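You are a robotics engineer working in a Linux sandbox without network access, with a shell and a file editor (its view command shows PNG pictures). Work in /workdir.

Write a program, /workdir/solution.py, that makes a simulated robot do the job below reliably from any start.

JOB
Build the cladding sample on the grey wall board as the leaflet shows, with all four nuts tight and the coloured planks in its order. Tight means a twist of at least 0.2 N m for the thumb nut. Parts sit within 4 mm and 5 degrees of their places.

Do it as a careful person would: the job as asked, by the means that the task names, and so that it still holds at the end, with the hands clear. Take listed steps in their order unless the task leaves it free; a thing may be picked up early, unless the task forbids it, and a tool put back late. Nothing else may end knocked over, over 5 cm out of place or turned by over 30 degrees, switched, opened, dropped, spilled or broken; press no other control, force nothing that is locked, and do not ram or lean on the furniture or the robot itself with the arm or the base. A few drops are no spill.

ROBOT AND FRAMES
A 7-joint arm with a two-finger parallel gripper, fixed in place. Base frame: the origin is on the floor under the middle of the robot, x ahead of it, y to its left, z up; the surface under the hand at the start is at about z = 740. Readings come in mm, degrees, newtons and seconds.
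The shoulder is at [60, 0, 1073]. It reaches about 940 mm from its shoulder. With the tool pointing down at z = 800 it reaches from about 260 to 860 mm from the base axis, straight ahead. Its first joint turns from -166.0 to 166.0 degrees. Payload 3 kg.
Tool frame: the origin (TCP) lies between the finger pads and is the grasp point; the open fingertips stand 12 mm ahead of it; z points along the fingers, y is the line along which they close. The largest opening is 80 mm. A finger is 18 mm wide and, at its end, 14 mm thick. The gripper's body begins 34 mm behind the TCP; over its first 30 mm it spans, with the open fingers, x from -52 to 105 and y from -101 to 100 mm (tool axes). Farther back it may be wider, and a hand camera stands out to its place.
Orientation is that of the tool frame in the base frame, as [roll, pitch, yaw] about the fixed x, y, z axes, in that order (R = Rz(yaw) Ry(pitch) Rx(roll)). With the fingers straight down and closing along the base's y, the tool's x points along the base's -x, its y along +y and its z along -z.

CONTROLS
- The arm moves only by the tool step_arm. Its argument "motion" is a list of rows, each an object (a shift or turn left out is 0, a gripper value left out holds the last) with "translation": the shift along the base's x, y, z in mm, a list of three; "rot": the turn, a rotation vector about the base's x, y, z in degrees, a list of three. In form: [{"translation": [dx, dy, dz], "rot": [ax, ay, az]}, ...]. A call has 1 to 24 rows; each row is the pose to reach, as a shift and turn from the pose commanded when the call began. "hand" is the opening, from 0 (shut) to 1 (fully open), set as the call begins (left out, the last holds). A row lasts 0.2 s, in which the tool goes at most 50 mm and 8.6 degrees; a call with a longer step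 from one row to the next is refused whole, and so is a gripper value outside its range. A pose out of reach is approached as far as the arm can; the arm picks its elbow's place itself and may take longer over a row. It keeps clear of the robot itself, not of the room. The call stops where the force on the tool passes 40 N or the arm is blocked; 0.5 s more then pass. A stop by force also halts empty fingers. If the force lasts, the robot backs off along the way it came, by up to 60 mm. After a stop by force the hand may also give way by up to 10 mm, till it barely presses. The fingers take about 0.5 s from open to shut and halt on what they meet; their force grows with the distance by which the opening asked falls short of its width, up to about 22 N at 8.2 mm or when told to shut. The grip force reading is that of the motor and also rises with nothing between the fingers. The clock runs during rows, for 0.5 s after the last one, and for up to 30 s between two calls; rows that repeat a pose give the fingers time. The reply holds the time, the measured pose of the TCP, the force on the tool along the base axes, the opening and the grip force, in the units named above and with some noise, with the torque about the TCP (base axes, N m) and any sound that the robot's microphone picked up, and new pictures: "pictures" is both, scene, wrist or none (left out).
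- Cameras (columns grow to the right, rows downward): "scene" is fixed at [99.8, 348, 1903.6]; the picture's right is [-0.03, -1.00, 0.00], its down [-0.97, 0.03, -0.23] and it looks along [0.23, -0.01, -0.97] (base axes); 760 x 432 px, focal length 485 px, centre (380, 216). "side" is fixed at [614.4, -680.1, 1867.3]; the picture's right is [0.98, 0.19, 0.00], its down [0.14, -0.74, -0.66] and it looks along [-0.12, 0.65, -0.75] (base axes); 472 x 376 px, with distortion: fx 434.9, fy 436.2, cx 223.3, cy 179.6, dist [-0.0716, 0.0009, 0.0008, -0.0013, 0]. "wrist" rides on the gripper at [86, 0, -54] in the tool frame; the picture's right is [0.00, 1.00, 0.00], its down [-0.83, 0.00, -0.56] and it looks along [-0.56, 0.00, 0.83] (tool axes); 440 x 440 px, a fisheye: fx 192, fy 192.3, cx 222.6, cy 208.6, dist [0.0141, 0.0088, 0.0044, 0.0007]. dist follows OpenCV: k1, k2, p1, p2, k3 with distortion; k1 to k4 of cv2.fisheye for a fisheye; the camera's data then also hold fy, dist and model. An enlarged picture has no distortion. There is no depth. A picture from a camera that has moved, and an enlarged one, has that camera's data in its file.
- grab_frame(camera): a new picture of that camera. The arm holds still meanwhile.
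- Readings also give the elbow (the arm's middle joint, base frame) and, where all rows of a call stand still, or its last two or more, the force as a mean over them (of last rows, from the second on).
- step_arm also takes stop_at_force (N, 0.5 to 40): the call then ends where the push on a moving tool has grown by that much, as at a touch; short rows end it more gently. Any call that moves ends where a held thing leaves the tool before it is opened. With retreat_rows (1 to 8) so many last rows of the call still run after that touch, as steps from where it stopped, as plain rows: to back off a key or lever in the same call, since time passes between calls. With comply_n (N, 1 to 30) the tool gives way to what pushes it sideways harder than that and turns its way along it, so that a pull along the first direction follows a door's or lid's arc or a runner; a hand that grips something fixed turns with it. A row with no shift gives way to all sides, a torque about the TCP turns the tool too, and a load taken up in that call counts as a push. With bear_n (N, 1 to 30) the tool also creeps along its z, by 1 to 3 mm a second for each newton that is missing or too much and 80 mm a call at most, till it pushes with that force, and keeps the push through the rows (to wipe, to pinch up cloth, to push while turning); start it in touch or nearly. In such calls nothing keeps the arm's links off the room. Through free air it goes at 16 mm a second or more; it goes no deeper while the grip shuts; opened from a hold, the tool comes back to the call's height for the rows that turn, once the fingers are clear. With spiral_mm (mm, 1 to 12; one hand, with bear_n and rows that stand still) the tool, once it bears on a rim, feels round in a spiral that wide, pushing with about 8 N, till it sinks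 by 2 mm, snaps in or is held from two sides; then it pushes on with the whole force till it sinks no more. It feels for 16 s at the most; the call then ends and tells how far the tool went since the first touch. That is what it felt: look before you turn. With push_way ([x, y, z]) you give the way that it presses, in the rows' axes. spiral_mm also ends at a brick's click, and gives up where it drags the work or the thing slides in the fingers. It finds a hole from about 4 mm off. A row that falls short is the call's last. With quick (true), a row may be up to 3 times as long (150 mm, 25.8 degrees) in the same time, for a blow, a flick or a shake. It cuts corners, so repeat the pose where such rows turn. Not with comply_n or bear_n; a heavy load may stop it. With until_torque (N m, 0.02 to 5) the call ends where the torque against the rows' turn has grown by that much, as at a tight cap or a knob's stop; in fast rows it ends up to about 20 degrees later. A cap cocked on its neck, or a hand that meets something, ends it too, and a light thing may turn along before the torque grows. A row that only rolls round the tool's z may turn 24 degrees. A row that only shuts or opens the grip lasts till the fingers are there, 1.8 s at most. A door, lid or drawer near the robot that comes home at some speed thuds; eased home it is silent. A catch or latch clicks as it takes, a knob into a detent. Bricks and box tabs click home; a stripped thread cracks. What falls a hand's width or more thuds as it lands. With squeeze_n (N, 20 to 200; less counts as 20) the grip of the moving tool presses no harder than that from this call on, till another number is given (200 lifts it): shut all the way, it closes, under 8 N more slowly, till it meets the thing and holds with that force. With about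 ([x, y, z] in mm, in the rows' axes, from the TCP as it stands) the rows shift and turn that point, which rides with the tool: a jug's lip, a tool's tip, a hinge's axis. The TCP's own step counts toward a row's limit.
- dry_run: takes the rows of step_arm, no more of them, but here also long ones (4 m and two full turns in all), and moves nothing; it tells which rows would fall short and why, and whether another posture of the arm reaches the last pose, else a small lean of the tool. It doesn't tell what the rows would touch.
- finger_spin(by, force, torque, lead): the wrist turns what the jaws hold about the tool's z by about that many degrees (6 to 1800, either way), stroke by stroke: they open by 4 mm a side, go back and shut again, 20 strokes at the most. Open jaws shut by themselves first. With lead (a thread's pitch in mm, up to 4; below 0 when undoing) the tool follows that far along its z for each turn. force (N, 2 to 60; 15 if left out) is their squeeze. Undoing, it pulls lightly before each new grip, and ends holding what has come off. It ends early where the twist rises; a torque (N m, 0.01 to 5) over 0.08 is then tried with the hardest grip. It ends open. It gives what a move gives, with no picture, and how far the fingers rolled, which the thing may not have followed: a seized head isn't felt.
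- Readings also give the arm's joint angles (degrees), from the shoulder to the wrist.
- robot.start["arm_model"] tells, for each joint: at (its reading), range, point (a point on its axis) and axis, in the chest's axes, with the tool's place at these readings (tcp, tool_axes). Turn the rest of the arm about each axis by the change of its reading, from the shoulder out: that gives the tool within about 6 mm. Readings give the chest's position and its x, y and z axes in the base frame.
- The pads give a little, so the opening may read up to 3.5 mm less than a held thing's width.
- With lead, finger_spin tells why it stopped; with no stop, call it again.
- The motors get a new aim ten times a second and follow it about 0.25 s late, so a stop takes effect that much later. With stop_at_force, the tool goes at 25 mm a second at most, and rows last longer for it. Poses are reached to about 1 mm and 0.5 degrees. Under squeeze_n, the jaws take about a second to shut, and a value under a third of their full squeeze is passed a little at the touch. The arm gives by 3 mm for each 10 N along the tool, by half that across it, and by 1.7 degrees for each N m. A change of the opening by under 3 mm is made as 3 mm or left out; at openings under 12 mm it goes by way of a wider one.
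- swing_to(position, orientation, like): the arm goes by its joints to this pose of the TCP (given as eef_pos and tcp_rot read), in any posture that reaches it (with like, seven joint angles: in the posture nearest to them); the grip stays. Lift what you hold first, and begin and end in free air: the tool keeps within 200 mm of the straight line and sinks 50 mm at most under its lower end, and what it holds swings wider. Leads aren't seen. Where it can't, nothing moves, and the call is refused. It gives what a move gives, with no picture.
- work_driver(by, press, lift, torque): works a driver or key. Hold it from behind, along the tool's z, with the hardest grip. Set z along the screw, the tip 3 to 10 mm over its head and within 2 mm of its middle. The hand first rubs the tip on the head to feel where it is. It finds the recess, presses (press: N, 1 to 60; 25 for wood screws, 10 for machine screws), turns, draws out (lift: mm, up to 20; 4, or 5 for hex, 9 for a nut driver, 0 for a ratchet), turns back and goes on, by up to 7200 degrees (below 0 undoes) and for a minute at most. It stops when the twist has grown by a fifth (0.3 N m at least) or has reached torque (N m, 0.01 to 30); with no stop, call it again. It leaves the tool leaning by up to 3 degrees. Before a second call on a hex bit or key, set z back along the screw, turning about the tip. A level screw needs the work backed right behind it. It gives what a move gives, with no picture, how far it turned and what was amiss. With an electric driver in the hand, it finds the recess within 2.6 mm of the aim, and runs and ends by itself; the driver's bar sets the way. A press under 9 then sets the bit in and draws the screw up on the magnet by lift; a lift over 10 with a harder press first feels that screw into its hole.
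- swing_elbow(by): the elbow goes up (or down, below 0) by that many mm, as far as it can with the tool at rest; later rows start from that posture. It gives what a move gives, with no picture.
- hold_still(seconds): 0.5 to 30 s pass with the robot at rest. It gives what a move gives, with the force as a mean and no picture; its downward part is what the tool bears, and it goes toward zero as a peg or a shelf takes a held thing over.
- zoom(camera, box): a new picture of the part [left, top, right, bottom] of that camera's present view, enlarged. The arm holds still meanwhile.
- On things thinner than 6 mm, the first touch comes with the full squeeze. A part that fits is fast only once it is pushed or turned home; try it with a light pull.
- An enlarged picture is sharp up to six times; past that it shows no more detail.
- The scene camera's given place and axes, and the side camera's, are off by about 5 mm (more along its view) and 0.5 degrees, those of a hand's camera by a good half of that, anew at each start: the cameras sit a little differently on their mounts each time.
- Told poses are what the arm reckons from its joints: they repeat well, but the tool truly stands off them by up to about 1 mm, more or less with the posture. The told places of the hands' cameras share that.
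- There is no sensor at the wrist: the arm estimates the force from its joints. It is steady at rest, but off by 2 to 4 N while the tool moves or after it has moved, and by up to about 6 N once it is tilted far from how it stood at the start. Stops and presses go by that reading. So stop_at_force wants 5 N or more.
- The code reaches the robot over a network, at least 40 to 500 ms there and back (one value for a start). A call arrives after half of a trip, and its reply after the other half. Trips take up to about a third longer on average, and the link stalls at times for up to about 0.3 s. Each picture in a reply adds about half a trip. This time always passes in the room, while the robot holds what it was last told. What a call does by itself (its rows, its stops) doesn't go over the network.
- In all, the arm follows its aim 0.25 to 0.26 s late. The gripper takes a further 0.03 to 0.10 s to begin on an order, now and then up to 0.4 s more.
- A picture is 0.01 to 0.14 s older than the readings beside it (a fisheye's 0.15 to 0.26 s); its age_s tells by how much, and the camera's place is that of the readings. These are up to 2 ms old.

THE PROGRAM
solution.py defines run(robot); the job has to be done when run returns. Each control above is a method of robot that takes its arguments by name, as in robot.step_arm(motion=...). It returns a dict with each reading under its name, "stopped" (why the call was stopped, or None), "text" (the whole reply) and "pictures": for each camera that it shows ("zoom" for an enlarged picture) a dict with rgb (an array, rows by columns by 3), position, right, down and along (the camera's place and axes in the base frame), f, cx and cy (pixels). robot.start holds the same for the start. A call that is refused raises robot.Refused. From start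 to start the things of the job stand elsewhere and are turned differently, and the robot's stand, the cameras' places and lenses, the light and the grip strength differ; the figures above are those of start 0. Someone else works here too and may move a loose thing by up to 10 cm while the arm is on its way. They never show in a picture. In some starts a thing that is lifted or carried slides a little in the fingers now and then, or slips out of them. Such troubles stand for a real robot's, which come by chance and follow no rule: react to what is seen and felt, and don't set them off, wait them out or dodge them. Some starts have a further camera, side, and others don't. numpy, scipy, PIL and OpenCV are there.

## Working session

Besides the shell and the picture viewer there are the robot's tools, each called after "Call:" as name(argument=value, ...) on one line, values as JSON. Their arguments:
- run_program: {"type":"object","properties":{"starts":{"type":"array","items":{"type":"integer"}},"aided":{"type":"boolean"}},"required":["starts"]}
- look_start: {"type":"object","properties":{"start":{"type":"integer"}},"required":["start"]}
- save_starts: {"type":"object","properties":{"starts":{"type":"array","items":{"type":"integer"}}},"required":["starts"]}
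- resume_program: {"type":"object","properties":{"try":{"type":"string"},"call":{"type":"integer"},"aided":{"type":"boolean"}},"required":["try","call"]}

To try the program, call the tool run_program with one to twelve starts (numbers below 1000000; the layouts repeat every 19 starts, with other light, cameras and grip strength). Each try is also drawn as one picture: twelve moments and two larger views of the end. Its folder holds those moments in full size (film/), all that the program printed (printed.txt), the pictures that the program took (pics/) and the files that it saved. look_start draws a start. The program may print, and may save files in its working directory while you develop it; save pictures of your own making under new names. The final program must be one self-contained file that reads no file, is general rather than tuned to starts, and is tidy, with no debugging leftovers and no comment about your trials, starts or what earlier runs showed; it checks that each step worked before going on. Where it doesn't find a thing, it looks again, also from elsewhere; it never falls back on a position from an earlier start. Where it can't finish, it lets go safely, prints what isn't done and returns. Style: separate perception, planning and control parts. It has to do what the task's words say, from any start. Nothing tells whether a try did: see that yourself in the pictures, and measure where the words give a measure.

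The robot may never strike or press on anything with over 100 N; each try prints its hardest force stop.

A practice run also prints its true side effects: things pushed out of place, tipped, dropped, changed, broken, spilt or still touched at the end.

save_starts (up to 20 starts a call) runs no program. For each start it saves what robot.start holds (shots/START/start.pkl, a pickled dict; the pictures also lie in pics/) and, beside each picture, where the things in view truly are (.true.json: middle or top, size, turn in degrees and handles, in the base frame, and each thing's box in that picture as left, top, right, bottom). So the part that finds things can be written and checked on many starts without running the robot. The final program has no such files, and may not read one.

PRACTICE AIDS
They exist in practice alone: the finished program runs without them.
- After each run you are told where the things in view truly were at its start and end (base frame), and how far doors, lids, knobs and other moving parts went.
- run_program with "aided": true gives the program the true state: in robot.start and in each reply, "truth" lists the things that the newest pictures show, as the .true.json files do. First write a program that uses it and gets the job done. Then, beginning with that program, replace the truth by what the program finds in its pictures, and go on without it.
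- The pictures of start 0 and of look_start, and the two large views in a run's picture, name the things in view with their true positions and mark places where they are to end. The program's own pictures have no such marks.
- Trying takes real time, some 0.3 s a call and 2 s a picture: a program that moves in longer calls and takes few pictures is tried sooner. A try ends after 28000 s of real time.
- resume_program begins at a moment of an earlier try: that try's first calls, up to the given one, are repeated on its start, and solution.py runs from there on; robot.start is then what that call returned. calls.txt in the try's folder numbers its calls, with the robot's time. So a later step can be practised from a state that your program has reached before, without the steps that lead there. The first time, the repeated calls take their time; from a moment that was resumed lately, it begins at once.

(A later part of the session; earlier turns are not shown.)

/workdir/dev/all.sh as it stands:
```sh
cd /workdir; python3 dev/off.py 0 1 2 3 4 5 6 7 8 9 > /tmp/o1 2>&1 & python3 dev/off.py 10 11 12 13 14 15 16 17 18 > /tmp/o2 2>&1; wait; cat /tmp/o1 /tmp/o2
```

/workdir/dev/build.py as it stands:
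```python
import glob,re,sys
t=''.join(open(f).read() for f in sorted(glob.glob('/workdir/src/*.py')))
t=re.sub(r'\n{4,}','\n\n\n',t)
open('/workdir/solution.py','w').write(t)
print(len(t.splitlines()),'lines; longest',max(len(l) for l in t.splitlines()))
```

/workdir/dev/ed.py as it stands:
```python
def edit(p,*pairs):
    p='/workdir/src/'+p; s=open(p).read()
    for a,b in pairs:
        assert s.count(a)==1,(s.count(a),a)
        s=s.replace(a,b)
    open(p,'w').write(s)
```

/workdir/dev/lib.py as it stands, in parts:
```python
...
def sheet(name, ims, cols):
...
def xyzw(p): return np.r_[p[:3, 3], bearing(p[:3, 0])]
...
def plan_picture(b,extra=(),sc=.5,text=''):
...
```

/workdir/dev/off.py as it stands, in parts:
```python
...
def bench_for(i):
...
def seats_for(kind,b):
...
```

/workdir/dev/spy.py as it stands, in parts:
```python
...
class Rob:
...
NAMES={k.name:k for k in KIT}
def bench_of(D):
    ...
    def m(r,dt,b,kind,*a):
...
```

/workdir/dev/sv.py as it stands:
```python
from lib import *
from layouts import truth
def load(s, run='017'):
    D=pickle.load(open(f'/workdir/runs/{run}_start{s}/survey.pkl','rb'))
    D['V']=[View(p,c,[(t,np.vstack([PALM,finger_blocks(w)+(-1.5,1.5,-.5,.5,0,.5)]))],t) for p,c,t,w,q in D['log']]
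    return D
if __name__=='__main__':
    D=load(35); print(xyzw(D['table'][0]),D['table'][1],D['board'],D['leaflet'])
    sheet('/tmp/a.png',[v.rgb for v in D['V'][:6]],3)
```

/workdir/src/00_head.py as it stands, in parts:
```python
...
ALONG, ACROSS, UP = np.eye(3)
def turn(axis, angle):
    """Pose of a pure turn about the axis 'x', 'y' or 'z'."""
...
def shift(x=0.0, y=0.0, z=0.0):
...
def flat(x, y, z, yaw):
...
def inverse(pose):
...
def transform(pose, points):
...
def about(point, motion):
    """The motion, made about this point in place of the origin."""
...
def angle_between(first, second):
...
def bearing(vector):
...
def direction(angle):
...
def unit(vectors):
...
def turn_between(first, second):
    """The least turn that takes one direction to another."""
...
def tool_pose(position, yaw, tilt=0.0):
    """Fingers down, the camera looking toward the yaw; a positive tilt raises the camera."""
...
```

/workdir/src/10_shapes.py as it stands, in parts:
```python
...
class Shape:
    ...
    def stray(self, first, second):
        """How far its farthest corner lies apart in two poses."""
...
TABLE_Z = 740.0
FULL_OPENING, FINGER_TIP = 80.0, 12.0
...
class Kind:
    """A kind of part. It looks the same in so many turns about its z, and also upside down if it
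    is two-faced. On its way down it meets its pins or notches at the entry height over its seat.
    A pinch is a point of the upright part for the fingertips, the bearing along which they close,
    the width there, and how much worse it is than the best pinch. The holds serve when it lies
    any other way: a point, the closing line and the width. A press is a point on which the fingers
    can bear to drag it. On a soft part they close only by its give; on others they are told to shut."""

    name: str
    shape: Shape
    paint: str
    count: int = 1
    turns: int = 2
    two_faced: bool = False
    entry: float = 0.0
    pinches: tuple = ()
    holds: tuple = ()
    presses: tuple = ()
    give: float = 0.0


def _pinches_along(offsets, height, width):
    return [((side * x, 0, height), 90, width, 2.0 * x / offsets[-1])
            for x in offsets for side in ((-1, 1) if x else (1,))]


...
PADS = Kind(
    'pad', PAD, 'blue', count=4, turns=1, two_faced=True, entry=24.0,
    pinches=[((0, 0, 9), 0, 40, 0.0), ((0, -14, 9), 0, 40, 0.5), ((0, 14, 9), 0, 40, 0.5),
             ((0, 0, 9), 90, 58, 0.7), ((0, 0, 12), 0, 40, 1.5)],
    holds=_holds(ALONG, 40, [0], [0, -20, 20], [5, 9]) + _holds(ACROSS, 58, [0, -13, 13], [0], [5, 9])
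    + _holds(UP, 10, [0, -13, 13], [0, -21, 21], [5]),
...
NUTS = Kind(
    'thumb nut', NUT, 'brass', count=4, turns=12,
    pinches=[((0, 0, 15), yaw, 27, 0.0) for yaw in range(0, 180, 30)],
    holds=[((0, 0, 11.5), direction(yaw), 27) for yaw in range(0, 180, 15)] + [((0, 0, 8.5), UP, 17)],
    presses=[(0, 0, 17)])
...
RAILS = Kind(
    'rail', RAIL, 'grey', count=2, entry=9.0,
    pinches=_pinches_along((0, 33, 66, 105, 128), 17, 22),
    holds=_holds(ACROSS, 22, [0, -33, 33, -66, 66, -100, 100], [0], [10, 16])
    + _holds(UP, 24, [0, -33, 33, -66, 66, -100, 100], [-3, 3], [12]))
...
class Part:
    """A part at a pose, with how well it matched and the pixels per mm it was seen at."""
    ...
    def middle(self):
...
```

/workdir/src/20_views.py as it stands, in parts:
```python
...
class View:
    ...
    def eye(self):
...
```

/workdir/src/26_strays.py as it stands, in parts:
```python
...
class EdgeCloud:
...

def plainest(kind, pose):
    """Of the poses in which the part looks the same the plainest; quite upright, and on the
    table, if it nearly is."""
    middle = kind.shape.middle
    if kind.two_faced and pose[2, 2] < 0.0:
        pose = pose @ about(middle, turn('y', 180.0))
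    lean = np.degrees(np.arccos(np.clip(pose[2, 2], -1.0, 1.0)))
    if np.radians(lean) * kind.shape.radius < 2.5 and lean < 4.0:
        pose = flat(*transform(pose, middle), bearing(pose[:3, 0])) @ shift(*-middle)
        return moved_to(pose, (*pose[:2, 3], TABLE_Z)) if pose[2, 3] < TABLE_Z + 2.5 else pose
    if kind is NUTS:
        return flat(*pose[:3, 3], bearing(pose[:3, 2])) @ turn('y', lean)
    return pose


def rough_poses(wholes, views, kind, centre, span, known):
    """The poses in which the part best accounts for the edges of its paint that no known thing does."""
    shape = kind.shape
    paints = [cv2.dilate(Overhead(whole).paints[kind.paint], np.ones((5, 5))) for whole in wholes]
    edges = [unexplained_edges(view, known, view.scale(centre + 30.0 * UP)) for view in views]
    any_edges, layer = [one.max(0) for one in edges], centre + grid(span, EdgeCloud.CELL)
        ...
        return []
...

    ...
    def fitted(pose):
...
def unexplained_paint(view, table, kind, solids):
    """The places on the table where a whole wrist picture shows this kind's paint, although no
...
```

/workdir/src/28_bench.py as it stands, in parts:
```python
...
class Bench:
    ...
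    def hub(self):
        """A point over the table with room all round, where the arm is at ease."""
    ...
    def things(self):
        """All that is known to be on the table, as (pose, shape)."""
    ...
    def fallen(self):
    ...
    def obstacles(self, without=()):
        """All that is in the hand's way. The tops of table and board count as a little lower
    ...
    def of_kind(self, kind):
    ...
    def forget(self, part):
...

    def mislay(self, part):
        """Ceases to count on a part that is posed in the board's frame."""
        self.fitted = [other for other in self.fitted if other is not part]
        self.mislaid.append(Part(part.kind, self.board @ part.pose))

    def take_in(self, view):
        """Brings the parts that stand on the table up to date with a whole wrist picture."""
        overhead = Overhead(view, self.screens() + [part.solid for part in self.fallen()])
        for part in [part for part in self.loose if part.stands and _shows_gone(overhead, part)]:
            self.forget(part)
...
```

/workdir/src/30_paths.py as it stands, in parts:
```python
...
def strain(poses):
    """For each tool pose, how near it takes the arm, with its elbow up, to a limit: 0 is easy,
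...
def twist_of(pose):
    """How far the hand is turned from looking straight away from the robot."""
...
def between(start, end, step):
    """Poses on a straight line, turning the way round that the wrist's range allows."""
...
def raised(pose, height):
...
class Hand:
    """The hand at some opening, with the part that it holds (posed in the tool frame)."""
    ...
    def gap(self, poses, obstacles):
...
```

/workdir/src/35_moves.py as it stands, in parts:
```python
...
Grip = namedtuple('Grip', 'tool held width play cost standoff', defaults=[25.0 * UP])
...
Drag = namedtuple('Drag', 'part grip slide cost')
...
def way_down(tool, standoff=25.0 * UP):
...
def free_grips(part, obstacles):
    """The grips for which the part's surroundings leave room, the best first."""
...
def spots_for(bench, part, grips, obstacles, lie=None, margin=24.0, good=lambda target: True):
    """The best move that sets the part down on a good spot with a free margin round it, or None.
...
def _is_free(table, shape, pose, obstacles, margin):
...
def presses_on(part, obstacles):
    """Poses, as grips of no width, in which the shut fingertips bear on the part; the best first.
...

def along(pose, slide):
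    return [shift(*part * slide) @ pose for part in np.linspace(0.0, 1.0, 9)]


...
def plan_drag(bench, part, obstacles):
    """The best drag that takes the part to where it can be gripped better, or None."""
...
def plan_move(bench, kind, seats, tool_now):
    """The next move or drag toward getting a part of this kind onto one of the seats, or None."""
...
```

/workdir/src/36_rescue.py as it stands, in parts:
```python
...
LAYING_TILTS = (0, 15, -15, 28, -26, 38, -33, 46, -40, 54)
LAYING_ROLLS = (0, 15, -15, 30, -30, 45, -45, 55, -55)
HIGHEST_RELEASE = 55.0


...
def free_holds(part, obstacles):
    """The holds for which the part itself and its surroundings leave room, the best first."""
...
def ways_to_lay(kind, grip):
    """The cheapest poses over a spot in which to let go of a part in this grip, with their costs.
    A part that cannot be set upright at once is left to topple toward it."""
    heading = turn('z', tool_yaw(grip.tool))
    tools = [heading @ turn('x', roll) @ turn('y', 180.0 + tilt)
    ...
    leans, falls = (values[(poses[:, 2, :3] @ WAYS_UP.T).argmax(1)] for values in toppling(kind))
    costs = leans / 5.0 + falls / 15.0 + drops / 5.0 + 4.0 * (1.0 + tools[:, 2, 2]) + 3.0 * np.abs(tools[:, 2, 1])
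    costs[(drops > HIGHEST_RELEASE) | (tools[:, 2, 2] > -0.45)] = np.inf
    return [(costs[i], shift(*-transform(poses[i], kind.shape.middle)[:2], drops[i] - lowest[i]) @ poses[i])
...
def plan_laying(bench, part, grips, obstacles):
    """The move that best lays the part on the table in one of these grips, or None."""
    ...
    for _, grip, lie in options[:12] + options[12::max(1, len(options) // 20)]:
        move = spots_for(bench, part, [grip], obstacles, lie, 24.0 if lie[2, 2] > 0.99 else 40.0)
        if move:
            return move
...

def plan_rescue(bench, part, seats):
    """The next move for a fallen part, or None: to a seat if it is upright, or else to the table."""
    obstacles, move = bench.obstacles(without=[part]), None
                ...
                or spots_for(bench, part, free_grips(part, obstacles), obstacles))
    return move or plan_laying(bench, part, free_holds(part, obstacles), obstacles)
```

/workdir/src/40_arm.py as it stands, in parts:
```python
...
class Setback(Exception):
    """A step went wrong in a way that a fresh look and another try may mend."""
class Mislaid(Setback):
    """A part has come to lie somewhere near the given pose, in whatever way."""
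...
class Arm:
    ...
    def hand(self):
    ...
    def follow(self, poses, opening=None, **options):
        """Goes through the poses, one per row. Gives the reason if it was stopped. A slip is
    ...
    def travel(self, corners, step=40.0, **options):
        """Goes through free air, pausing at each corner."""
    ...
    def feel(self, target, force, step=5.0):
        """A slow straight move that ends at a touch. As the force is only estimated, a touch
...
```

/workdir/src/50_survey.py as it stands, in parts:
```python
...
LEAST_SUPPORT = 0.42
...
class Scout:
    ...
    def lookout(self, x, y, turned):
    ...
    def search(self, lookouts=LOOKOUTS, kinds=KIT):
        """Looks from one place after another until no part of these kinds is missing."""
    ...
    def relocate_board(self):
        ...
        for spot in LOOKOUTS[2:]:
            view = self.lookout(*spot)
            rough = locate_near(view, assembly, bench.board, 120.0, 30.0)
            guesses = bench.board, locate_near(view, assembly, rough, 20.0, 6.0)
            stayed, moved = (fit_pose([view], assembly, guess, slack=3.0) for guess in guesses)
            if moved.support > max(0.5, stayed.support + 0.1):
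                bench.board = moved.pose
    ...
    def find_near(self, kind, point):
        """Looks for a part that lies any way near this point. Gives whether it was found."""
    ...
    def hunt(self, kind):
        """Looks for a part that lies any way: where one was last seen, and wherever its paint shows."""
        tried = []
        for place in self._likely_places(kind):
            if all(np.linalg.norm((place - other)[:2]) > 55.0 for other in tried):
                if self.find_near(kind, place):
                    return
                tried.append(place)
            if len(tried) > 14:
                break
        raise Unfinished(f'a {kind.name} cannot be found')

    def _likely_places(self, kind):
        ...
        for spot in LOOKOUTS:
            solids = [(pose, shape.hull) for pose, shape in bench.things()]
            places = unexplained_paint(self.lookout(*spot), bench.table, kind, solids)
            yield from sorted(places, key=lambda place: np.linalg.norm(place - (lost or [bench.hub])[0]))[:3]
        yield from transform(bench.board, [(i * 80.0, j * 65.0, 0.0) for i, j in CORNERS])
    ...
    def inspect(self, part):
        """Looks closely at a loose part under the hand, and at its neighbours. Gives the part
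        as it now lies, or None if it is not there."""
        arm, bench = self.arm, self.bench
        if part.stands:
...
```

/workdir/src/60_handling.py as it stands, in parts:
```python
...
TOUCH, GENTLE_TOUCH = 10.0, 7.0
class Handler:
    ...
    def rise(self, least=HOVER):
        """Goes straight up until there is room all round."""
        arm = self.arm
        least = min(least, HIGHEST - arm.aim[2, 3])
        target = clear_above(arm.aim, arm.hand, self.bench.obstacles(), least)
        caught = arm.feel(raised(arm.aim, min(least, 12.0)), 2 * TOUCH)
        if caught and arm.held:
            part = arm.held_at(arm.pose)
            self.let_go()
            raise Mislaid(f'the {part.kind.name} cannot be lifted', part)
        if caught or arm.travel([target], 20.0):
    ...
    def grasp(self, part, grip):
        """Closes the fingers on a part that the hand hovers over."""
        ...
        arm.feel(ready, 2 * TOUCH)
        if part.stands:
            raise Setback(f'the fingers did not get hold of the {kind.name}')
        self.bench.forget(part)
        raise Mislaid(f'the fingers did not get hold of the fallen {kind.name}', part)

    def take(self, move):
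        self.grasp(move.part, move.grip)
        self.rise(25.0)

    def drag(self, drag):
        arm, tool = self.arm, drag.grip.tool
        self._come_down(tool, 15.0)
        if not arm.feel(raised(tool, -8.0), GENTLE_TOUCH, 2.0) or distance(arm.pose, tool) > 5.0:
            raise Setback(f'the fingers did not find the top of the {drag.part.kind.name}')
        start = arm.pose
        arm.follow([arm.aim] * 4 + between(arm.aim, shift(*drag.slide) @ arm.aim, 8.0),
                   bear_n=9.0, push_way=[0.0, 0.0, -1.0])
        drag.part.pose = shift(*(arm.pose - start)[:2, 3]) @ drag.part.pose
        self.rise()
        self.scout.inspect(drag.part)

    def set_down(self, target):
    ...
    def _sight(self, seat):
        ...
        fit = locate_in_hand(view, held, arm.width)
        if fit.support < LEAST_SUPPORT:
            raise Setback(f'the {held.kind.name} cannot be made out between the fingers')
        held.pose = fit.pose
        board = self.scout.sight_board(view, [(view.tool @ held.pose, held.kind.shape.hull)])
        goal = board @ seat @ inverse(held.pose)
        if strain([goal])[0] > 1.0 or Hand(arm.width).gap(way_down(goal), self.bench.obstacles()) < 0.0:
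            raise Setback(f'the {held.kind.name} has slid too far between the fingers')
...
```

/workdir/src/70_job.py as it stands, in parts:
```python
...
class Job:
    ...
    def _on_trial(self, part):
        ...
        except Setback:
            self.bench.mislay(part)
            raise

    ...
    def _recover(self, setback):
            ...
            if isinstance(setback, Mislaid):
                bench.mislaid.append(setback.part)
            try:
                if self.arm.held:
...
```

View /workdir/pics/a.png

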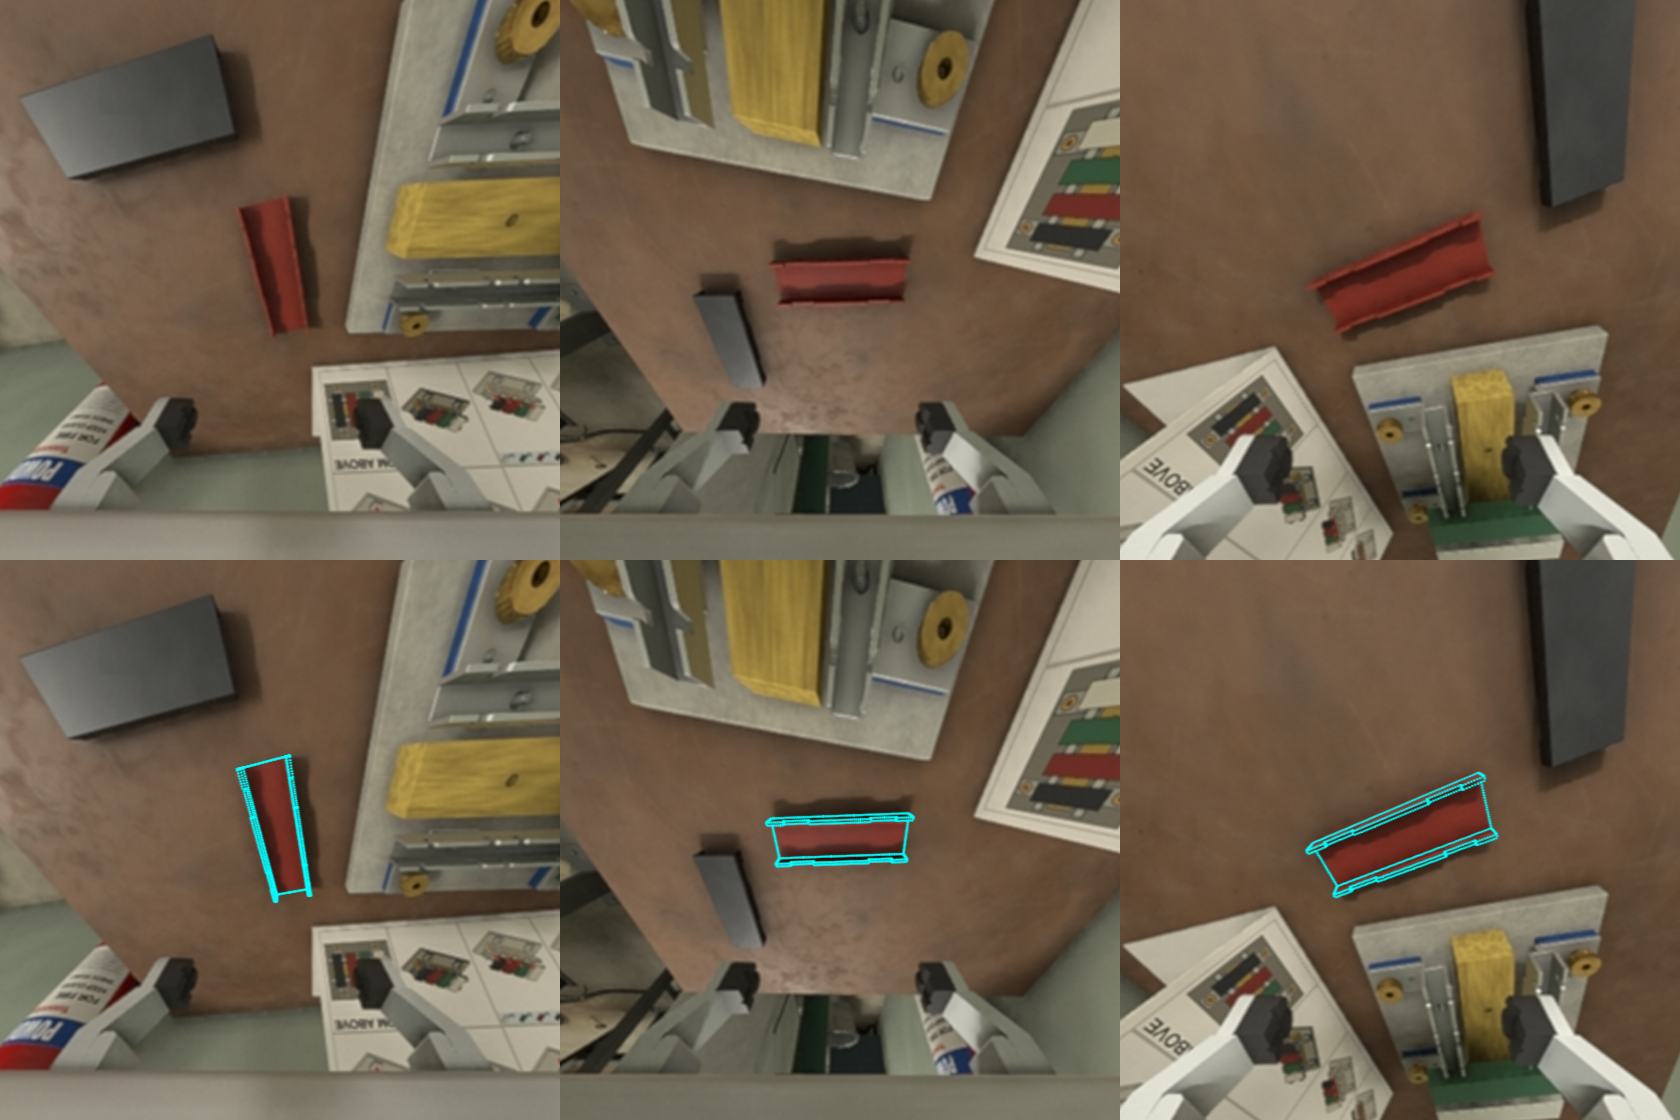

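```bash
cd /workdir && python3 - <<'E'
import sys; sys.path.insert(0,'dev')
from ed import edit
s=open('src/26_strays.py').read()
a=s.index('def plainest'); b=s.index('def rough_poses')
s=s[:a]+'''def plainest(kind, pose):
    """Of the poses in which the part looks the same the plainest; quite level, and on the table,
    if it nearly is."""
    shape = kind.shape
    if kind.two_faced and pose[2, 2] < 0.0:
        pose = pose @ about(shape.middle, turn('y', 180.0))
    if kind is NUTS:
        pose = turn_between(UP, pose[:3, 2]) @ turn('z', bearing(pose[:3, 2])) + shift(*pose[:3, 3]) - np.eye(4)
    face = pose[:3, :3] @ np.round(pose[2, :3])
    level = about(transform(pose, shape.middle), turn_between(face, UP)) @ pose
    if shape.stray(pose, level) > 2.5 or angle_between(pose, level) > 5.0:
        return pose
    height = transform(level, shape.skin)[:, 2].min() - TABLE_Z
    return raised(level, -height) if height < 3.0 else level


'''+s[b:]
s=s.replace("""        pose = turn_between(UP, pose[:3, 2]) @ turn('z', bearing(pose[:3, 2])) + shift(*pose[:3, 3]) - np.eye(4)
""","""        lean = np.degrees(np.arccos(np.clip(pose[2, 2], -1.0, 1.0)))
        pose = flat(*pose[:3, 3], bearing(pose[:3, 2])) @ turn('y', lean)
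""")
open('src/26_strays.py','w').write(s)
edit('36_rescue.py',
("""LAYING_ROLLS = (0, 15, -15, 30, -30, 45, -45, 55, -55)
HIGHEST_RELEASE = 55.0
""","""LAYING_ROLLS = (0, 12, -12, 24, -24)
HIGHEST_RELEASE = 30.0
"""),
('''    """The cheapest poses over a spot in which to let go of a part in this grip, with their costs.
    A part that cannot be set upright at once is left to topple toward it."""
''','''    """The cheapest poses over a spot in which to let go of a part in this grip, with their costs.
    A small part that cannot be set upright at once is left to topple toward it."""
'''),
("""    costs = leans / 5.0 + falls / 15.0 + drops / 5.0 + 4.0 * (1.0 + tools[:, 2, 2]) + 3.0 * np.abs(tools[:, 2, 1])
""","""    costs = (leans / 5.0 + falls / (0.5 if kind.is_long else 15.0) + drops / 5.0
             + 4.0 * (1.0 + tools[:, 2, 2]) + 3.0 * np.abs(tools[:, 2, 1]))
"""),
("""        move = spots_for(bench, part, [grip], obstacles, lie, 24.0 if lie[2, 2] > 0.99 else 40.0)
""","""        if lie[2, 2] > 0.99 or not part.kind.is_long:
            move = spots_for(bench, part, [grip], obstacles, lie, 24.0 if lie[2, 2] > 0.99 else 40.0)
        else:
            move = spots_for(bench, part, [grip], obstacles, lie, 40.0, lambda target: plan_tipping(
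                bench, Part(part.kind, plainest(part.kind, target)), obstacles))
"""),
('''def plan_rescue(bench, part, seats):
''','''def plan_tipping(bench, part, obstacles):
    """A drag by the edge of its top that tips a long part over, toward upright; or None."""
    kind, corners = part.kind, transform(part.pose, part.kind.shape.corners)
    height = corners[:, 2].max() - TABLE_Z
    if not kind.is_long or height > 55.0 or np.ptp(np.sort(corners[:, 2])[:4]) > 6.0 or corners[:, 2].min() > TABLE_Z + 3.0:
        return None
    drags = []
    for side, back in itertools.product((-90.0, 90.0), (0.0, 180.0)):
        ahead = direction(bearing(part.pose[:3, 0]) + side)
        foot = np.r_[part.middle[:2], TABLE_Z] + ahead * ((corners - part.middle) @ ahead).max()
        tipped = plainest(kind, about(foot, turn_between(UP, ahead)) @ part.pose)
        tool = tool_pose(foot + 3.0 * ahead + (height + FINGER_TIP) * UP, bearing(ahead) + back)
        slide = (height + 12.0) * ahead
        tools = way_down(tool) + along(tool, slide - height * UP) + way_down(shift(*slide) @ tool)
        load = strain(tools).max()
        if (tipped[2, 2] > part.pose[2, 2] + 0.5 and load < 0.9 and Hand(0.0).gap(tools, obstacles) > 2.5
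                and _is_free(bench.table, kind.shape, tipped, obstacles, 12.0)):
            drags.append(Drag(part, Grip(tool, None, 0.0, 0.0, load), slide, load))
    return min(drags, key=lambda drag: drag.cost, default=None)


def plan_way_out(hand, tool, obstacles):
    """The sideways shift after which a fallen part can be lifted without catching under anything."""
    def merit(slide):
        lifted = [raised(shift(*slide) @ tool, height) for height in range(5, 65, 5)]
        return (min(hand.gap(along(raised(tool, 3.0), slide), obstacles), 1.0)
                + min(hand.gap(lifted, obstacles), 2.5) - np.linalg.norm(slide) / 30.0)

    return max((length * direction(heading) for length in (0, 8, 16, 30) for heading in range(0, 360, 30)),
               key=merit)


def plan_rescue(bench, part, seats):
'''),
("""    return move or plan_laying(bench, part, free_holds(part, obstacles), obstacles)
""","""    return (move or plan_tipping(bench, part, obstacles)
            or plan_laying(bench, part, free_holds(part, obstacles), obstacles))
"""))
edit('10_shapes.py',("""    give: float = 0.0

""","""    give: float = 0.0

    @property
    def is_long(self):
        return self.shape.radius > 70.0

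"""))
edit('35_moves.py',("""def along(pose, slide):
    return [shift(*part * slide) @ pose for part in np.linspace(0.0, 1.0, 9)]
""","""def along(pose, slide, count=9):
    return [shift(*part * slide) @ pose for part in np.linspace(0.0, 1.0, count)]
"""))
edit('60_handling.py',("""        self.grasp(move.part, move.grip)
        self.rise(25.0)
""","""        arm = self.arm
        self.grasp(move.part, move.grip)
        if not move.part.stands:
            slide = plan_way_out(arm.hand, arm.aim, self.bench.obstacles())
            arm.travel([raised(arm.aim, 3.0)])
            arm.feel(shift(*slide) @ arm.aim, TOUCH)
        self.rise(25.0)
"""),("""        arm, tool = self.arm, drag.grip.tool
""","""        arm, part, tool = self.arm, drag.part, drag.grip.tool
"""),("{drag.part.kind.name}","{part.kind.name}"),
("""        arm.follow([arm.aim] * 4 + between(arm.aim, shift(*drag.slide) @ arm.aim, 8.0),
                   bear_n=9.0, push_way=[0.0, 0.0, -1.0])
        drag.part.pose = shift(*(arm.pose - start)[:2, 3]) @ drag.part.pose
        self.rise()
        self.scout.inspect(drag.part)
""","""        arm.follow([arm.aim] * 3 + along(arm.aim, drag.slide, 21), bear_n=9.0, push_way=[0.0, 0.0, -1.0])
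        part.pose = shift(*(arm.pose - start)[:2, 3]) @ part.pose
        if not part.stands:
            self.bench.forget(part)
            raise Mislaid(f'the {part.kind.name} was tipped over', part)
        self.rise()
        self.scout.inspect(part)
"""))
E
cat > dev/rs.py <<'E'
import spy
from lib import *
def tl(t): return 'incl%.0f roll%.0f tilt%.0f tw%.0f s%.2f'%(np.degrees(np.arccos(np.clip(-t[2,2],-1,1))),np.degrees(np.arcsin(t[2,1])),np.degrees(np.arcsin(t[2,0])),twist_of(t),strain([t])[0])
def rest(kind,up):
    arms=kind.shape.mass_centre-kind.shape.skin
    for st in np.r_[np.full(300,.7),np.geomspace(.7,.02,40)]:
        a=arms[(arms@up).argmax()]; up=unit(up-np.radians(st)*unit(a-(a@up)*up))
    return up
def lay(kind,pose):
    up=rest(kind,pose[2,:3]); m=transform(pose,kind.shape.middle)
    p=about(m,turn_between(pose[:3,:3]@up,UP))@pose
    return plainest(kind,raised(p,TABLE_Z-transform(p,kind.shape.skin)[:,2].min()))
if __name__=='__main__':
  for name,sn,Rs in (('thumb nut',235,[turn('x',180),turn('x',90)]),('bracket',130,[turn('y',90),turn('x',-148),turn('x',57)]),('rail',130,[turn('x',90),turn('x',180)]),('slab',130,[turn('x',90)]),('red plank',130,[turn('x',90),turn('x',180)]),('pad',47,[turn('y',90)])):
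    import glob
    f=min(glob.glob('runs/031_start48/s*.pkl'),key=lambda f:abs(int(f[-8:-4])-sn))
    for Rr in Rs:
        b=spy.bench_of(pickle.load(open(f,'rb'))); k=spy.NAMES[name]; p=min(b.of_kind(k),key=lambda p:np.linalg.norm(p.middle-b.hub))
        p.pose=lay(k,p.pose@about(k.shape.middle,Rr)); print(name,'up',p.pose[2,:3],'at',p.middle)
        for i in range(6):
            if p.stands: break
            t=time.process_time(); m=plan_rescue(b,p,[])
            if not m: print('   NONE'); break
            if isinstance(m,Drag):
                p.pose=lay(k,shift(*.6*m.slide)@about(p.middle,turn_between(UP,unit(m.slide)))@p.pose); print('   tip',tl(m.grip.tool),m.slide,'->',p.pose[2,:3]); continue
            p.pose=lay(k,m.target)
            print('   pick',tl(m.grip.tool),'w%d'%m.grip.width,'| lay',tl(m.target@inverse(m.grip.held)),'drop%.0f'%(transform(m.target,k.shape.skin)[:,2].min()-740),'up',m.target[2,:3],'->',p.pose[2,:3],'cpu%.1f'%(time.process_time()-t))
E
python3 dev/rs.py; python3 - <<'E'
import sys; sys.path.insert(0,'/workdir/dev')
import lib,spy
from lib import *
b=spy.bench_of(pickle.load(open('runs/033_start51/s0890.pkl','rb'))); p=b.fallen()[0]; ob=b.obstacles(without=[p]); m=plan_rescue(b,p,[])
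t=time.time(); print(plan_way_out(Hand(22,Part(RAILS,m.grip.held)),m.grip.tool,ob),time.time()-t)
E
```

```text
thumb nut up [-0. -0. -1.] at [316.76 307.45 748.5 ]
   pick incl12 roll0 tilt-12 tw29 s0.57 w27 | lay incl54 roll-0 tilt54 tw9 s0.02 drop5 up [ 0.46  0.79 -0.41] -> [-1. -0. -0.] cpu1.2
   pick incl12 roll0 tilt-12 tw9 s0.39 w27 | lay incl46 roll0 tilt46 tw9 s0.02 drop0 up [-0.53  0.    0.85] -> [-0.  0.  1.] cpu0.4
thumb nut up [-1.  0. -0.] at [316.76 307.45 753.5 ]
   pick incl12 roll-0 tilt-12 tw41 s0.93 w27 | lay incl46 roll-0 tilt46 tw18 s0.07 drop0 up [-0.53  0.    0.85] -> [-0. -0.  1.] cpu0.3
bracket up [-1. -0. -0.] at [206.98 539.18 760.  ]
   pick incl0 roll0 tilt-0 tw92 s0.00 w4 | lay incl54 roll0 tilt54 tw-12 s0.03 drop0 up [-0.59  0.    0.81] -> [ 0. -0.  1.] cpu1.4
bracket up [-0.   -0.54 -0.84] at [206.98 539.18 745.45]
   pick incl41 roll0 tilt41 tw3 s0.00 w40 | lay incl40 roll0 tilt-40 tw125 s0.27 drop0 up [-0.   -0.92  0.4 ] -> [0. 0. 1.] cpu0.7
bracket up [0.   0.84 0.54] at [206.98 539.18 769.63]
   pick incl0 roll-0 tilt-0 tw3 s0.00 w40 | lay incl46 roll-0 tilt46 tw1 s0.00 drop0 up [-0.    0.2   0.98] -> [-0.  0.  1.] cpu0.9
rail up [ 0.  1. -0.] at [368.41 465.19 751.  ]
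   tip incl0 roll0 tilt-0 tw76 s0.00 [-23.7   24.38   0.  ] -> [0. 0. 1.]
rail up [ 0. -0. -1.] at [368.41 465.19 752.  ]
   tip incl0 roll0 tilt-0 tw76 s0.00 [-25.1   25.81   0.  ] -> [0. 1. 0.]
   tip incl0 roll0 tilt-0 tw74 s0.00 [-23.7   24.38   0.  ] -> [0. 0. 1.]
slab up [-0.  1.  0.] at [767.57 -24.94 766.  ]
   tip incl0 roll0 tilt-0 tw-43 s0.00 [ 44.41 -46.08   0.  ] -> [-0. -0.  1.]
red plank up [0. 1. 0.] at [896.9  196.48 764.  ]
   NONE
red plank up [-0.  0. -1.] at [896.9  196.48 750.  ]
   NONE
pad up [ 1. -0. -0.] at [237.24 321.38 760.  ]
   pick incl0 roll0 tilt-0 tw134 s0.00 w58 | lay incl28 roll0 tilt28 tw-89 s0.50 drop2 up [ 0.88 -0.   -0.47] -> [ 0. -0.  1.] cpu9.0
[-6.93  4.    0.  ] 0.10612177848815918
```

```bash
cd /workdir && python3 - <<'E'
import glob,re,numpy as np
for tag in ('close','inhand'):
  rows={}
  for f in glob.glob('/workdir/runs/03[123]_*/events.log'):
    for l in open(f):
        m=re.search(r'\] %s (.*?) d\[(.*?)\] sup(\S+) n(\d+)'%tag,l)
        if m: rows.setdefault(m[1].split()[-1],[]).append(float(m[3]))
  for k,v in rows.items(): print(tag,k,len(v),np.sort(v)[:22].round(2).tolist(),np.median(v))
E
```

```text
close nut 116 [0.05, 0.31, 0.32, 0.33, 0.33, 0.34, 0.34, 0.34, 0.34, 0.36, 0.37, 0.37, 0.38, 0.38, 0.38, 0.39, 0.4, 0.4, 0.41, 0.41, 0.41, 0.42] 0.9
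close slab 30 [0.98, 0.99, 0.99, 0.99, 0.99, 0.99, 0.99, 0.99, 0.99, 0.99, 1.0, 1.0, 1.0, 1.0, 1.0, 1.0, 1.0, 1.0, 1.0, 1.0, 1.0, 1.0] 1.0
close pad 89 [0.8, 0.84, 0.86, 0.86, 0.88, 0.89, 0.89, 0.89, 0.89, 0.89, 0.89, 0.89, 0.89, 0.89, 0.89, 0.89, 0.89, 0.9, 0.9, 0.9, 0.9, 0.91] 0.99
close bracket 107 [0.54, 0.56, 0.71, 0.76, 0.76, 0.79, 0.79, 0.81, 0.82, 0.83, 0.83, 0.83, 0.83, 0.84, 0.84, 0.84, 0.84, 0.84, 0.85, 0.85, 0.85, 0.85] 0.9
close rail 22 [0.78, 0.82, 0.83, 0.83, 0.84, 0.84, 0.84, 0.85, 0.86, 0.86, 0.88, 0.88, 0.88, 0.89, 0.9, 0.9, 0.91, 0.91, 0.91, 0.91, 0.92, 0.92] 0.88
close plank 74 [0.64, 0.65, 0.67, 0.83, 0.88, 0.91, 0.92, 0.92, 0.94, 0.94, 0.94, 0.95, 0.95, 0.95, 0.95, 0.96, 0.96, 0.97, 0.97, 0.97, 0.97, 0.97] 0.99
inhand nut 62 [0.38, 0.72, 0.73, 0.82, 0.86, 0.88, 0.89, 0.9, 0.9, 0.9, 0.9, 0.9, 0.91, 0.91, 0.91, 0.91, 0.91, 0.91, 0.91, 0.91, 0.92, 0.92] 0.93
inhand pad 76 [0.64, 0.78, 0.8, 0.81, 0.81, 0.83, 0.85, 0.86, 0.86, 0.86, 0.87, 0.87, 0.88, 0.88, 0.88, 0.89, 0.89, 0.89, 0.9, 0.9, 0.91, 0.91] 0.97
inhand bracket 84 [0.68, 0.7, 0.71, 0.72, 0.72, 0.73, 0.73, 0.73, 0.75, 0.76, 0.76, 0.76, 0.76, 0.77, 0.77, 0.77, 0.78, 0.79, 0.79, 0.81, 0.83, 0.83] 0.89
inhand slab 18 [0.98, 0.98, 0.99, 0.99, 0.99, 0.99, 0.99, 0.99, 0.99, 0.99, 1.0, 1.0, 1.0, 1.0, 1.0, 1.0, 1.0, 1.0] 0.99
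inhand rail 24 [0.76, 0.76, 0.76, 0.77, 0.79, 0.8, 0.8, 0.81, 0.81, 0.81, 0.82, 0.82, 0.83, 0.83, 0.84, 0.85, 0.86, 0.86, 0.87, 0.88, 0.88, 0.9] 0.825
inhand plank 31 [0.69, 0.69, 0.69, 0.7, 0.72, 0.74, 0.76, 0.77, 0.77, 0.8, 0.82, 0.83, 0.83, 0.83, 0.84, 0.88, 0.88, 0.88, 0.88, 0.89, 0.9, 0.9] 0.88
```

```bash
cd /workdir && grep -h "close thumb nut" runs/03[123]_*/events.log | sed -E 's/.*sup([0-9.]+).*/\1/' | sort -n | sed -n '20,50p' | tr '\n' ' '; echo; grep "close bracket.*sup0.5\|close.*plank.*sup0.6" runs/03[123]_*/events.log | cut -c1-120
```

```text
0.41 0.41 0.42 0.42 0.49 0.52 0.87 0.87 0.87 0.87 0.88 0.88 0.88 0.88 0.88 0.88 0.88 0.88 0.88 0.89 0.89 0.89 0.89 0.89 0.89 0.90 0.90 0.90 0.90 0.90 0.90 
runs/031_start48/events.log:[658 1272s] close black plank d[-0.0 -0.1 0.0 0.1] sup0.64 n258
runs/033_start55/events.log:[312 575s] close bracket d[-1.1 -3.3 0.0 -2.4] sup0.56 n196
runs/033_start55/events.log:[315 579s] close bracket d[0.5 -0.7 0.0 -0.1] sup0.54 n196
runs/033_start56/events.log:[1269 2301s] close black plank d[-1.4 0.0 0.0 -0.1] sup0.67 n258
runs/033_start58/events.log:[1129 2197s] close green plank d[-0.8 1.2 0.0 -0.1] sup0.65 n258
```

```bash
cd /workdir && python3 - <<'E'
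import sys; sys.path.insert(0,'dev')
from ed import edit
edit('50_survey.py',
('''        """Looks for a part that lies any way: where one was last seen, and wherever its paint shows."""
        tried = []
        for place in self._likely_places(kind):
            if all(np.linalg.norm((place - other)[:2]) > 55.0 for other in tried):
                if self.find_near(kind, place):
                    return
                tried.append(place)
''','''        """Looks for a part that lies any way: where one was last seen, and wherever its paint shows."""
        tried, known = [], len(self.bench.of_kind(kind))
        for place in self._likely_places(kind):
            if len(self.bench.of_kind(kind)) > known:
                return
            if all(np.linalg.norm((place - other)[:2]) > 55.0 for other in tried):
                if self.find_near(kind, place):
                    return
                tried.append(place)
'''),
('''            solids = [(pose, shape.hull) for pose, shape in bench.things()]
            places = unexplained_paint(self.lookout(*spot), bench.table, kind, solids)
''','''            view = self.lookout(*spot)
            bench.take_in(view)
            solids = [(pose, shape.hull) for pose, shape in bench.things()]
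            places = unexplained_paint(view, bench.table, kind, solids)
'''),
('''        as it now lies, or None if it is not there."""
''','''        as it now lies, or None if it is not there. An upturned nut half fits an upright one."""
'''),
('''        if fit.support < LEAST_SUPPORT:
            bench.forget(part)
            if not part.stands:
                raise Mislaid(f'the fallen {part.kind.name} has shifted', part)
            return None
''','''        if fit.support < (0.65 if part.kind is NUTS and part.stands else LEAST_SUPPORT):
            raise Mislaid(f'the {part.kind.name} does not lie as it seemed to', part)
'''))
edit('60_handling.py',
('''        if part.stands:
            raise Setback(f'the fingers did not get hold of the {kind.name}')
        self.bench.forget(part)
        raise Mislaid(f'the fingers did not get hold of the fallen {kind.name}', part)
''','''        raise Mislaid(f'the fingers did not get hold of the {kind.name}', part)
'''),
("""            raise Setback(f'the fingers did not find the top of the {part.kind.name}')
""","""            raise Mislaid(f'the fingers did not find the top of the {part.kind.name}', part)
"""),
("""            self.bench.forget(part)
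            raise Mislaid(f'the {part.kind.name} was tipped over', part)
""","""            raise Mislaid(f'the {part.kind.name} was tipped over', part)
"""))
edit('28_bench.py',('''    def mislay(self, part):
        """Ceases to count on a part that is posed in the board's frame."""
        self.fitted = [other for other in self.fitted if other is not part]
        self.mislaid.append(Part(part.kind, self.board @ part.pose))
''','''    def mislay(self, part):
        self.loose = [other for other in self.loose if other is not part]
        self.mislaid.append(part)

    def doubt(self, part):
        """Ceases to count on a part that is posed in the board's frame."""
        self.fitted = [other for other in self.fitted if other is not part]
        self.mislay(Part(part.kind, self.board @ part.pose))
'''))
edit('70_job.py',("            self.bench.mislay(part)\n","            self.bench.doubt(part)\n"),
("                bench.mislaid.append(setback.part)\n","                bench.mislay(setback.part)\n"))
E
grep -n "mislaid\|vanished\|forget" src/*.py
```

```text
src/28_bench.py:11:    parts lie somewhere near their poses; vanished ones were last seen at theirs."""
src/28_bench.py:18:    mislaid: list = field(default_factory=list)
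src/28_bench.py:19:    vanished: list = field(default_factory=list)
src/28_bench.py:74:    def forget(self, part):
src/28_bench.py:76:        self.vanished.append(part)
src/28_bench.py:80:        self.mislaid.append(part)
src/28_bench.py:91:            self.forget(part)
src/50_survey.py:234:        lost = [part.middle for part in bench.mislaid + bench.vanished[::-1] if part.kind is kind]
src/70_job.py:173:        """Frees the hand, and finds the board and all that was mislaid."""
src/70_job.py:182:                if not bench.mislaid:
src/70_job.py:187:                while bench.mislaid:
src/70_job.py:188:                    if bench.mislaid[0].kind in bench.missing():
src/70_job.py:189:                        scout.hunt(bench.mislaid[0].kind)
src/70_job.py:190:                    bench.vanished.append(bench.mislaid.pop(0))
```

```bash
cd /workdir && python3 dev/build.py && cat dev/off.py | head -50 && (time bash dev/all.sh) 2>&1 | cut -c1-200 | tail -45
```

```text
2937 lines; longest 124
from sv import *
import glob
NAMES={k.name:k for k in KIT}
def kind_of(n):
    return {'thermal pad':PADS,'wall bracket':BRACKETS,'insulation slab':SLABS,'carrier rail':RAILS}.get(n) or NAMES.get(n)
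def bench_for(i):
    D=pickle.load(open(sorted(glob.glob(f'/workdir/runs/01[78]_start{i+19}/survey.pkl'))[-1],'rb'))
    return Bench(Table(*D['table']),D['board'],D['leaflet'],[Part(NAMES[n],p,m,d) for n,p,m,d in D['loose']])
def seats_for(kind,b):
    if kind is PADS: S=[flat(i*90,j*89,0,0 if j>0 else 180) for i,j in CORNERS]
    elif kind is BRACKETS: S=[flat(i*90,j*75.5,10,0 if j>0 else 180) for i,j in CORNERS]
    elif kind is NUTS: S=[flat(i*90,j*98,24,0) for i,j in CORNERS]
    elif kind is SLABS: S=[np.eye(4)]
    elif kind is RAILS: S=[shift(0,j*45,50) for j in (1,-1)]
    else: S=[flat(PLANK_PLACES[PLANKS.index(kind)],0,60,90)]
    return [s for s in S if not any(p.kind is kind and distance(p.pose,s)<20 for p in b.fitted)]
def tilt(t): return round(np.degrees(np.arcsin(t[2,0])))
def sim(i):
    b=bench_for(i); tool=tool_pose((*b.hub[:2],950),45); out=[]; T0=time.time()
    for kind in [PADS,BRACKETS,NUTS,SLABS,RAILS,*PLANKS]:
        n=0
        while b.of_kind(kind) and n<10:
            n+=1; t0=time.time(); m=plan_move(b,kind,seats_for(kind,b),tool); dt=time.time()-t0
            if m is None:
                out.append('NO-%s(r%s)'%(kind.name,[int(np.linalg.norm((p.middle-SHOULDER)[:2])) for p in b.of_kind(kind)])); b.loose=[p for p in b.loose if p.kind is not kind]; break
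            ob=b.obstacles(); hand=Hand(m.grip.width+2*m.grip.play); hov=clear_above(m.grip.tool,hand,ob,70)
            r1=plan_route(tool,hov,hand,ob,b.hub)
            if isinstance(m,Drag):
                m.part.pose=shift(*m.slide)@m.part.pose; tool=raised(shift(*m.slide)@m.grip.tool,70)
                out.append('DRAG-%s:%.1f/t%.0f/tw%.0f/s%.2f/L%.0f%s(%.0fs)'%(m.part.kind.name[:3],m.cost,np.degrees(np.arccos(-m.grip.tool[2,2])),twist_of(m.grip.tool),strain([m.grip.tool])[0],np.linalg.norm(m.slide),' R1!' if r1 is None else '',dt)); continue
            b.loose.remove(m.part); ob=b.obstacles(); held=Part(m.part.kind,m.grip.held); hand=Hand(m.grip.width,held)
            goal=m.target@inverse(held.pose); a=clear_above(m.grip.tool,hand,ob,40); g=clear_above(goal,hand,ob,50)
            r2=plan_route(a,g,hand,ob,b.hub); tool=raised(goal,70)
            if m.seat is None: b.loose.append(Part(m.part.kind,m.target))
            else: b.fitted.append(Part(kind,shift(z=-10*(kind is NUTS))@inverse(b.board)@m.target))
            if m.cost>3.5 or m.seat is None or r1 is None or r2 is None or dt>2:
                out.append('%s%s:%.1f/t%d/p%.1f%s%s%s'%('>' if m.seat is None else '',m.part.kind.name[:3]+'PIN'*(m.grip.width==6),m.cost,tilt(m.grip.tool),m.grip.play,' R1!' if r1 is None else '',' R2!' if r2 is None else '','(%.0fs)'%dt if dt>2 else ''))
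    print(i,'%.0fs'%(time.time()-T0),' '.join(out),flush=True)
if __name__=='__main__':
    for i in (map(int,sys.argv[1:]) if sys.argv[1:] else range(19)): sim(i)
0 5s DRAG-pad:0.9/t0/tw40/s0.00/L60(2s)
1 4s DRAG-pad:3.9/t22/tw-28/s0.48/L90(1s) >braPIN:11.1/t33/p6.0
2 3s bra:3.9/t-12/p6.0 >red:4.7/t24/p6.0 bla:3.8/t0/p6.0
3 3s pad:6.9/t24/p6.0 >braPIN:10.1/t-23/p6.0 red:6.7/t-12/p6.0
4 4s >braPIN:14.0/t42/p6.0 DRAG-whi:9.0/t37/tw182/s0.88/L90(1s) whi:4.6/t24/p6.0
5 7s pad:3.5/t12/p6.0 >braPIN:8.8/t-23/p6.0 >braPIN:8.5/t-12/p6.0(2s) DRAG-sla:3.8/t22/tw0/s0.23/L60(1s) sla:7.5/t-12/p2.6 gre:3.6/t0/p6.0 >red:7.6/t-23/p6.0
6 4s >bra:4.7/t-23/p6.0
7 4s pad:3.7/t12/p6.0 rai:3.7/t0/p2.9 DRAG-whi:3.6/t22/tw0/s0.43/L60(1s) gre:3.7/t0/p6.0
8 5s >braPIN:8.7/t12/p6.0 DRAG-red:1.8/t22/tw0/s0.00/L60(1s)
9 11s >bra:1.0/t0/p6.0(2s) NO-pad(r[868]) braPIN:6.9/t0/p6.0 gre:3.8/t0/p6.0 >red:7.2/t-23/p6.0
10 5s >braPIN:7.1/t0/p6.0 bra:5.2/t-23/p6.0 DRAG-red:3.1/t37/tw0/s0.15/L90(1s)
11 5s bra:6.6/t33/p6.0 >braPIN:6.2/t0/p6.0 DRAG-red:1.8/t22/tw0/s0.00/L60(1s)
12 4s pad:4.6/t-12/p6.0 >braPIN:6.2/t0/p6.0 gre:3.5/t0/p6.0 red:4.9/t-12/p6.0
13 4s >pad:5.1/t-23/p6.0 >braPIN:10.4/t24/p6.0 red:3.8/t0/p6.0
14 6s DRAG-pad:5.0/t22/tw49/s0.63/L60(2s) pad:3.9/t-12/p6.0 >braPIN:11.2/t-32/p6.0 gre:3.6/t0/p6.0
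15 5s >braPIN:9.1/t-23/p6.0 DRAG-red:2.7/t37/tw0/s0.06/L90(2s)
16 4s bra:4.1/t-12/p6.0 >bra:5.8/t-32/p6.0 >red:4.9/t-12/p6.0
17 5s DRAG-pad:1.5/t0/tw30/s0.00/L35(2s) >pad:0.8/t0/p6.0 pad:4.6/t12/p6.0 >bra:7.0/t-32/p6.0 red:4.4/t0/p6.0
18 5s >bra:1.1/t12/p6.0 >pad:7.3/t24/p6.0 >braPIN:8.2/t12/p6.0 DRAG-red:2.5/t22/tw-1/s0.12/L90(2s)

real	0m51.448s
user	1m33.475s
sys	0m0.319s
```

```bash
cd /workdir && grep "plan \|SETBACK" runs/032_start47/events.log | uniq -f2 | head -16 | cut -c1-140; cat > /tmp/t.py <<'E'
import sys; sys.path.insert(0,'/workdir/dev')
from off import *
import lib
b=bench_for(9); tool=tool_pose((*b.hub[:2],950),45)
ims=[plan_picture(b)]
for n in range(6):
    m=plan_move(b,PADS,seats_for(PADS,b),tool)
    if m is None: break
    print(m.part.kind.name,xyzw(m.part.pose),isinstance(m,Drag),m.cost)
    b.loose.remove(m.part)
    if m.seat is None: b.loose.append(Part(m.part.kind,m.target))
    else: b.fitted.append(Part(PADS,inverse(b.board)@m.target))
p=b.of_kind(PADS)[0]; ob=b.obstacles(without=[p]); fixed=b.obstacles(without=b.loose)
print(xyzw(p.pose),[g.cost for g in free_grips(p,ob)],[g.cost for g in free_grips(p,fixed)],len(presses_on(p,ob)),len(presses_on(p,fixed)))
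d=plan_drag(b,p,fixed); print(d and (d.slide,d.cost))
ims.append(plan_picture(b)); sheet('pics/a.png',ims,2)
E
python3 /tmp/t.py
```

```text
pad [205.67 471.29 740.   -42.7 ] False 0.858268802124079
pad [272.42 659.53 740.   -42.87] False 1.6839837238979412
pad [473.53 665.32 740.   -32.18] False 2.879723100472677
bracket [ 362.59  588.84  740.   -119.35] False 0.9844175642702538
[450.54 775.22 740.    82.85] [] [] 1 25
(array([-88.39, -88.39,   0.  ]), np.float64(4.02489950846441))grep: runs/032_start47/events.log: No such file or directory
```

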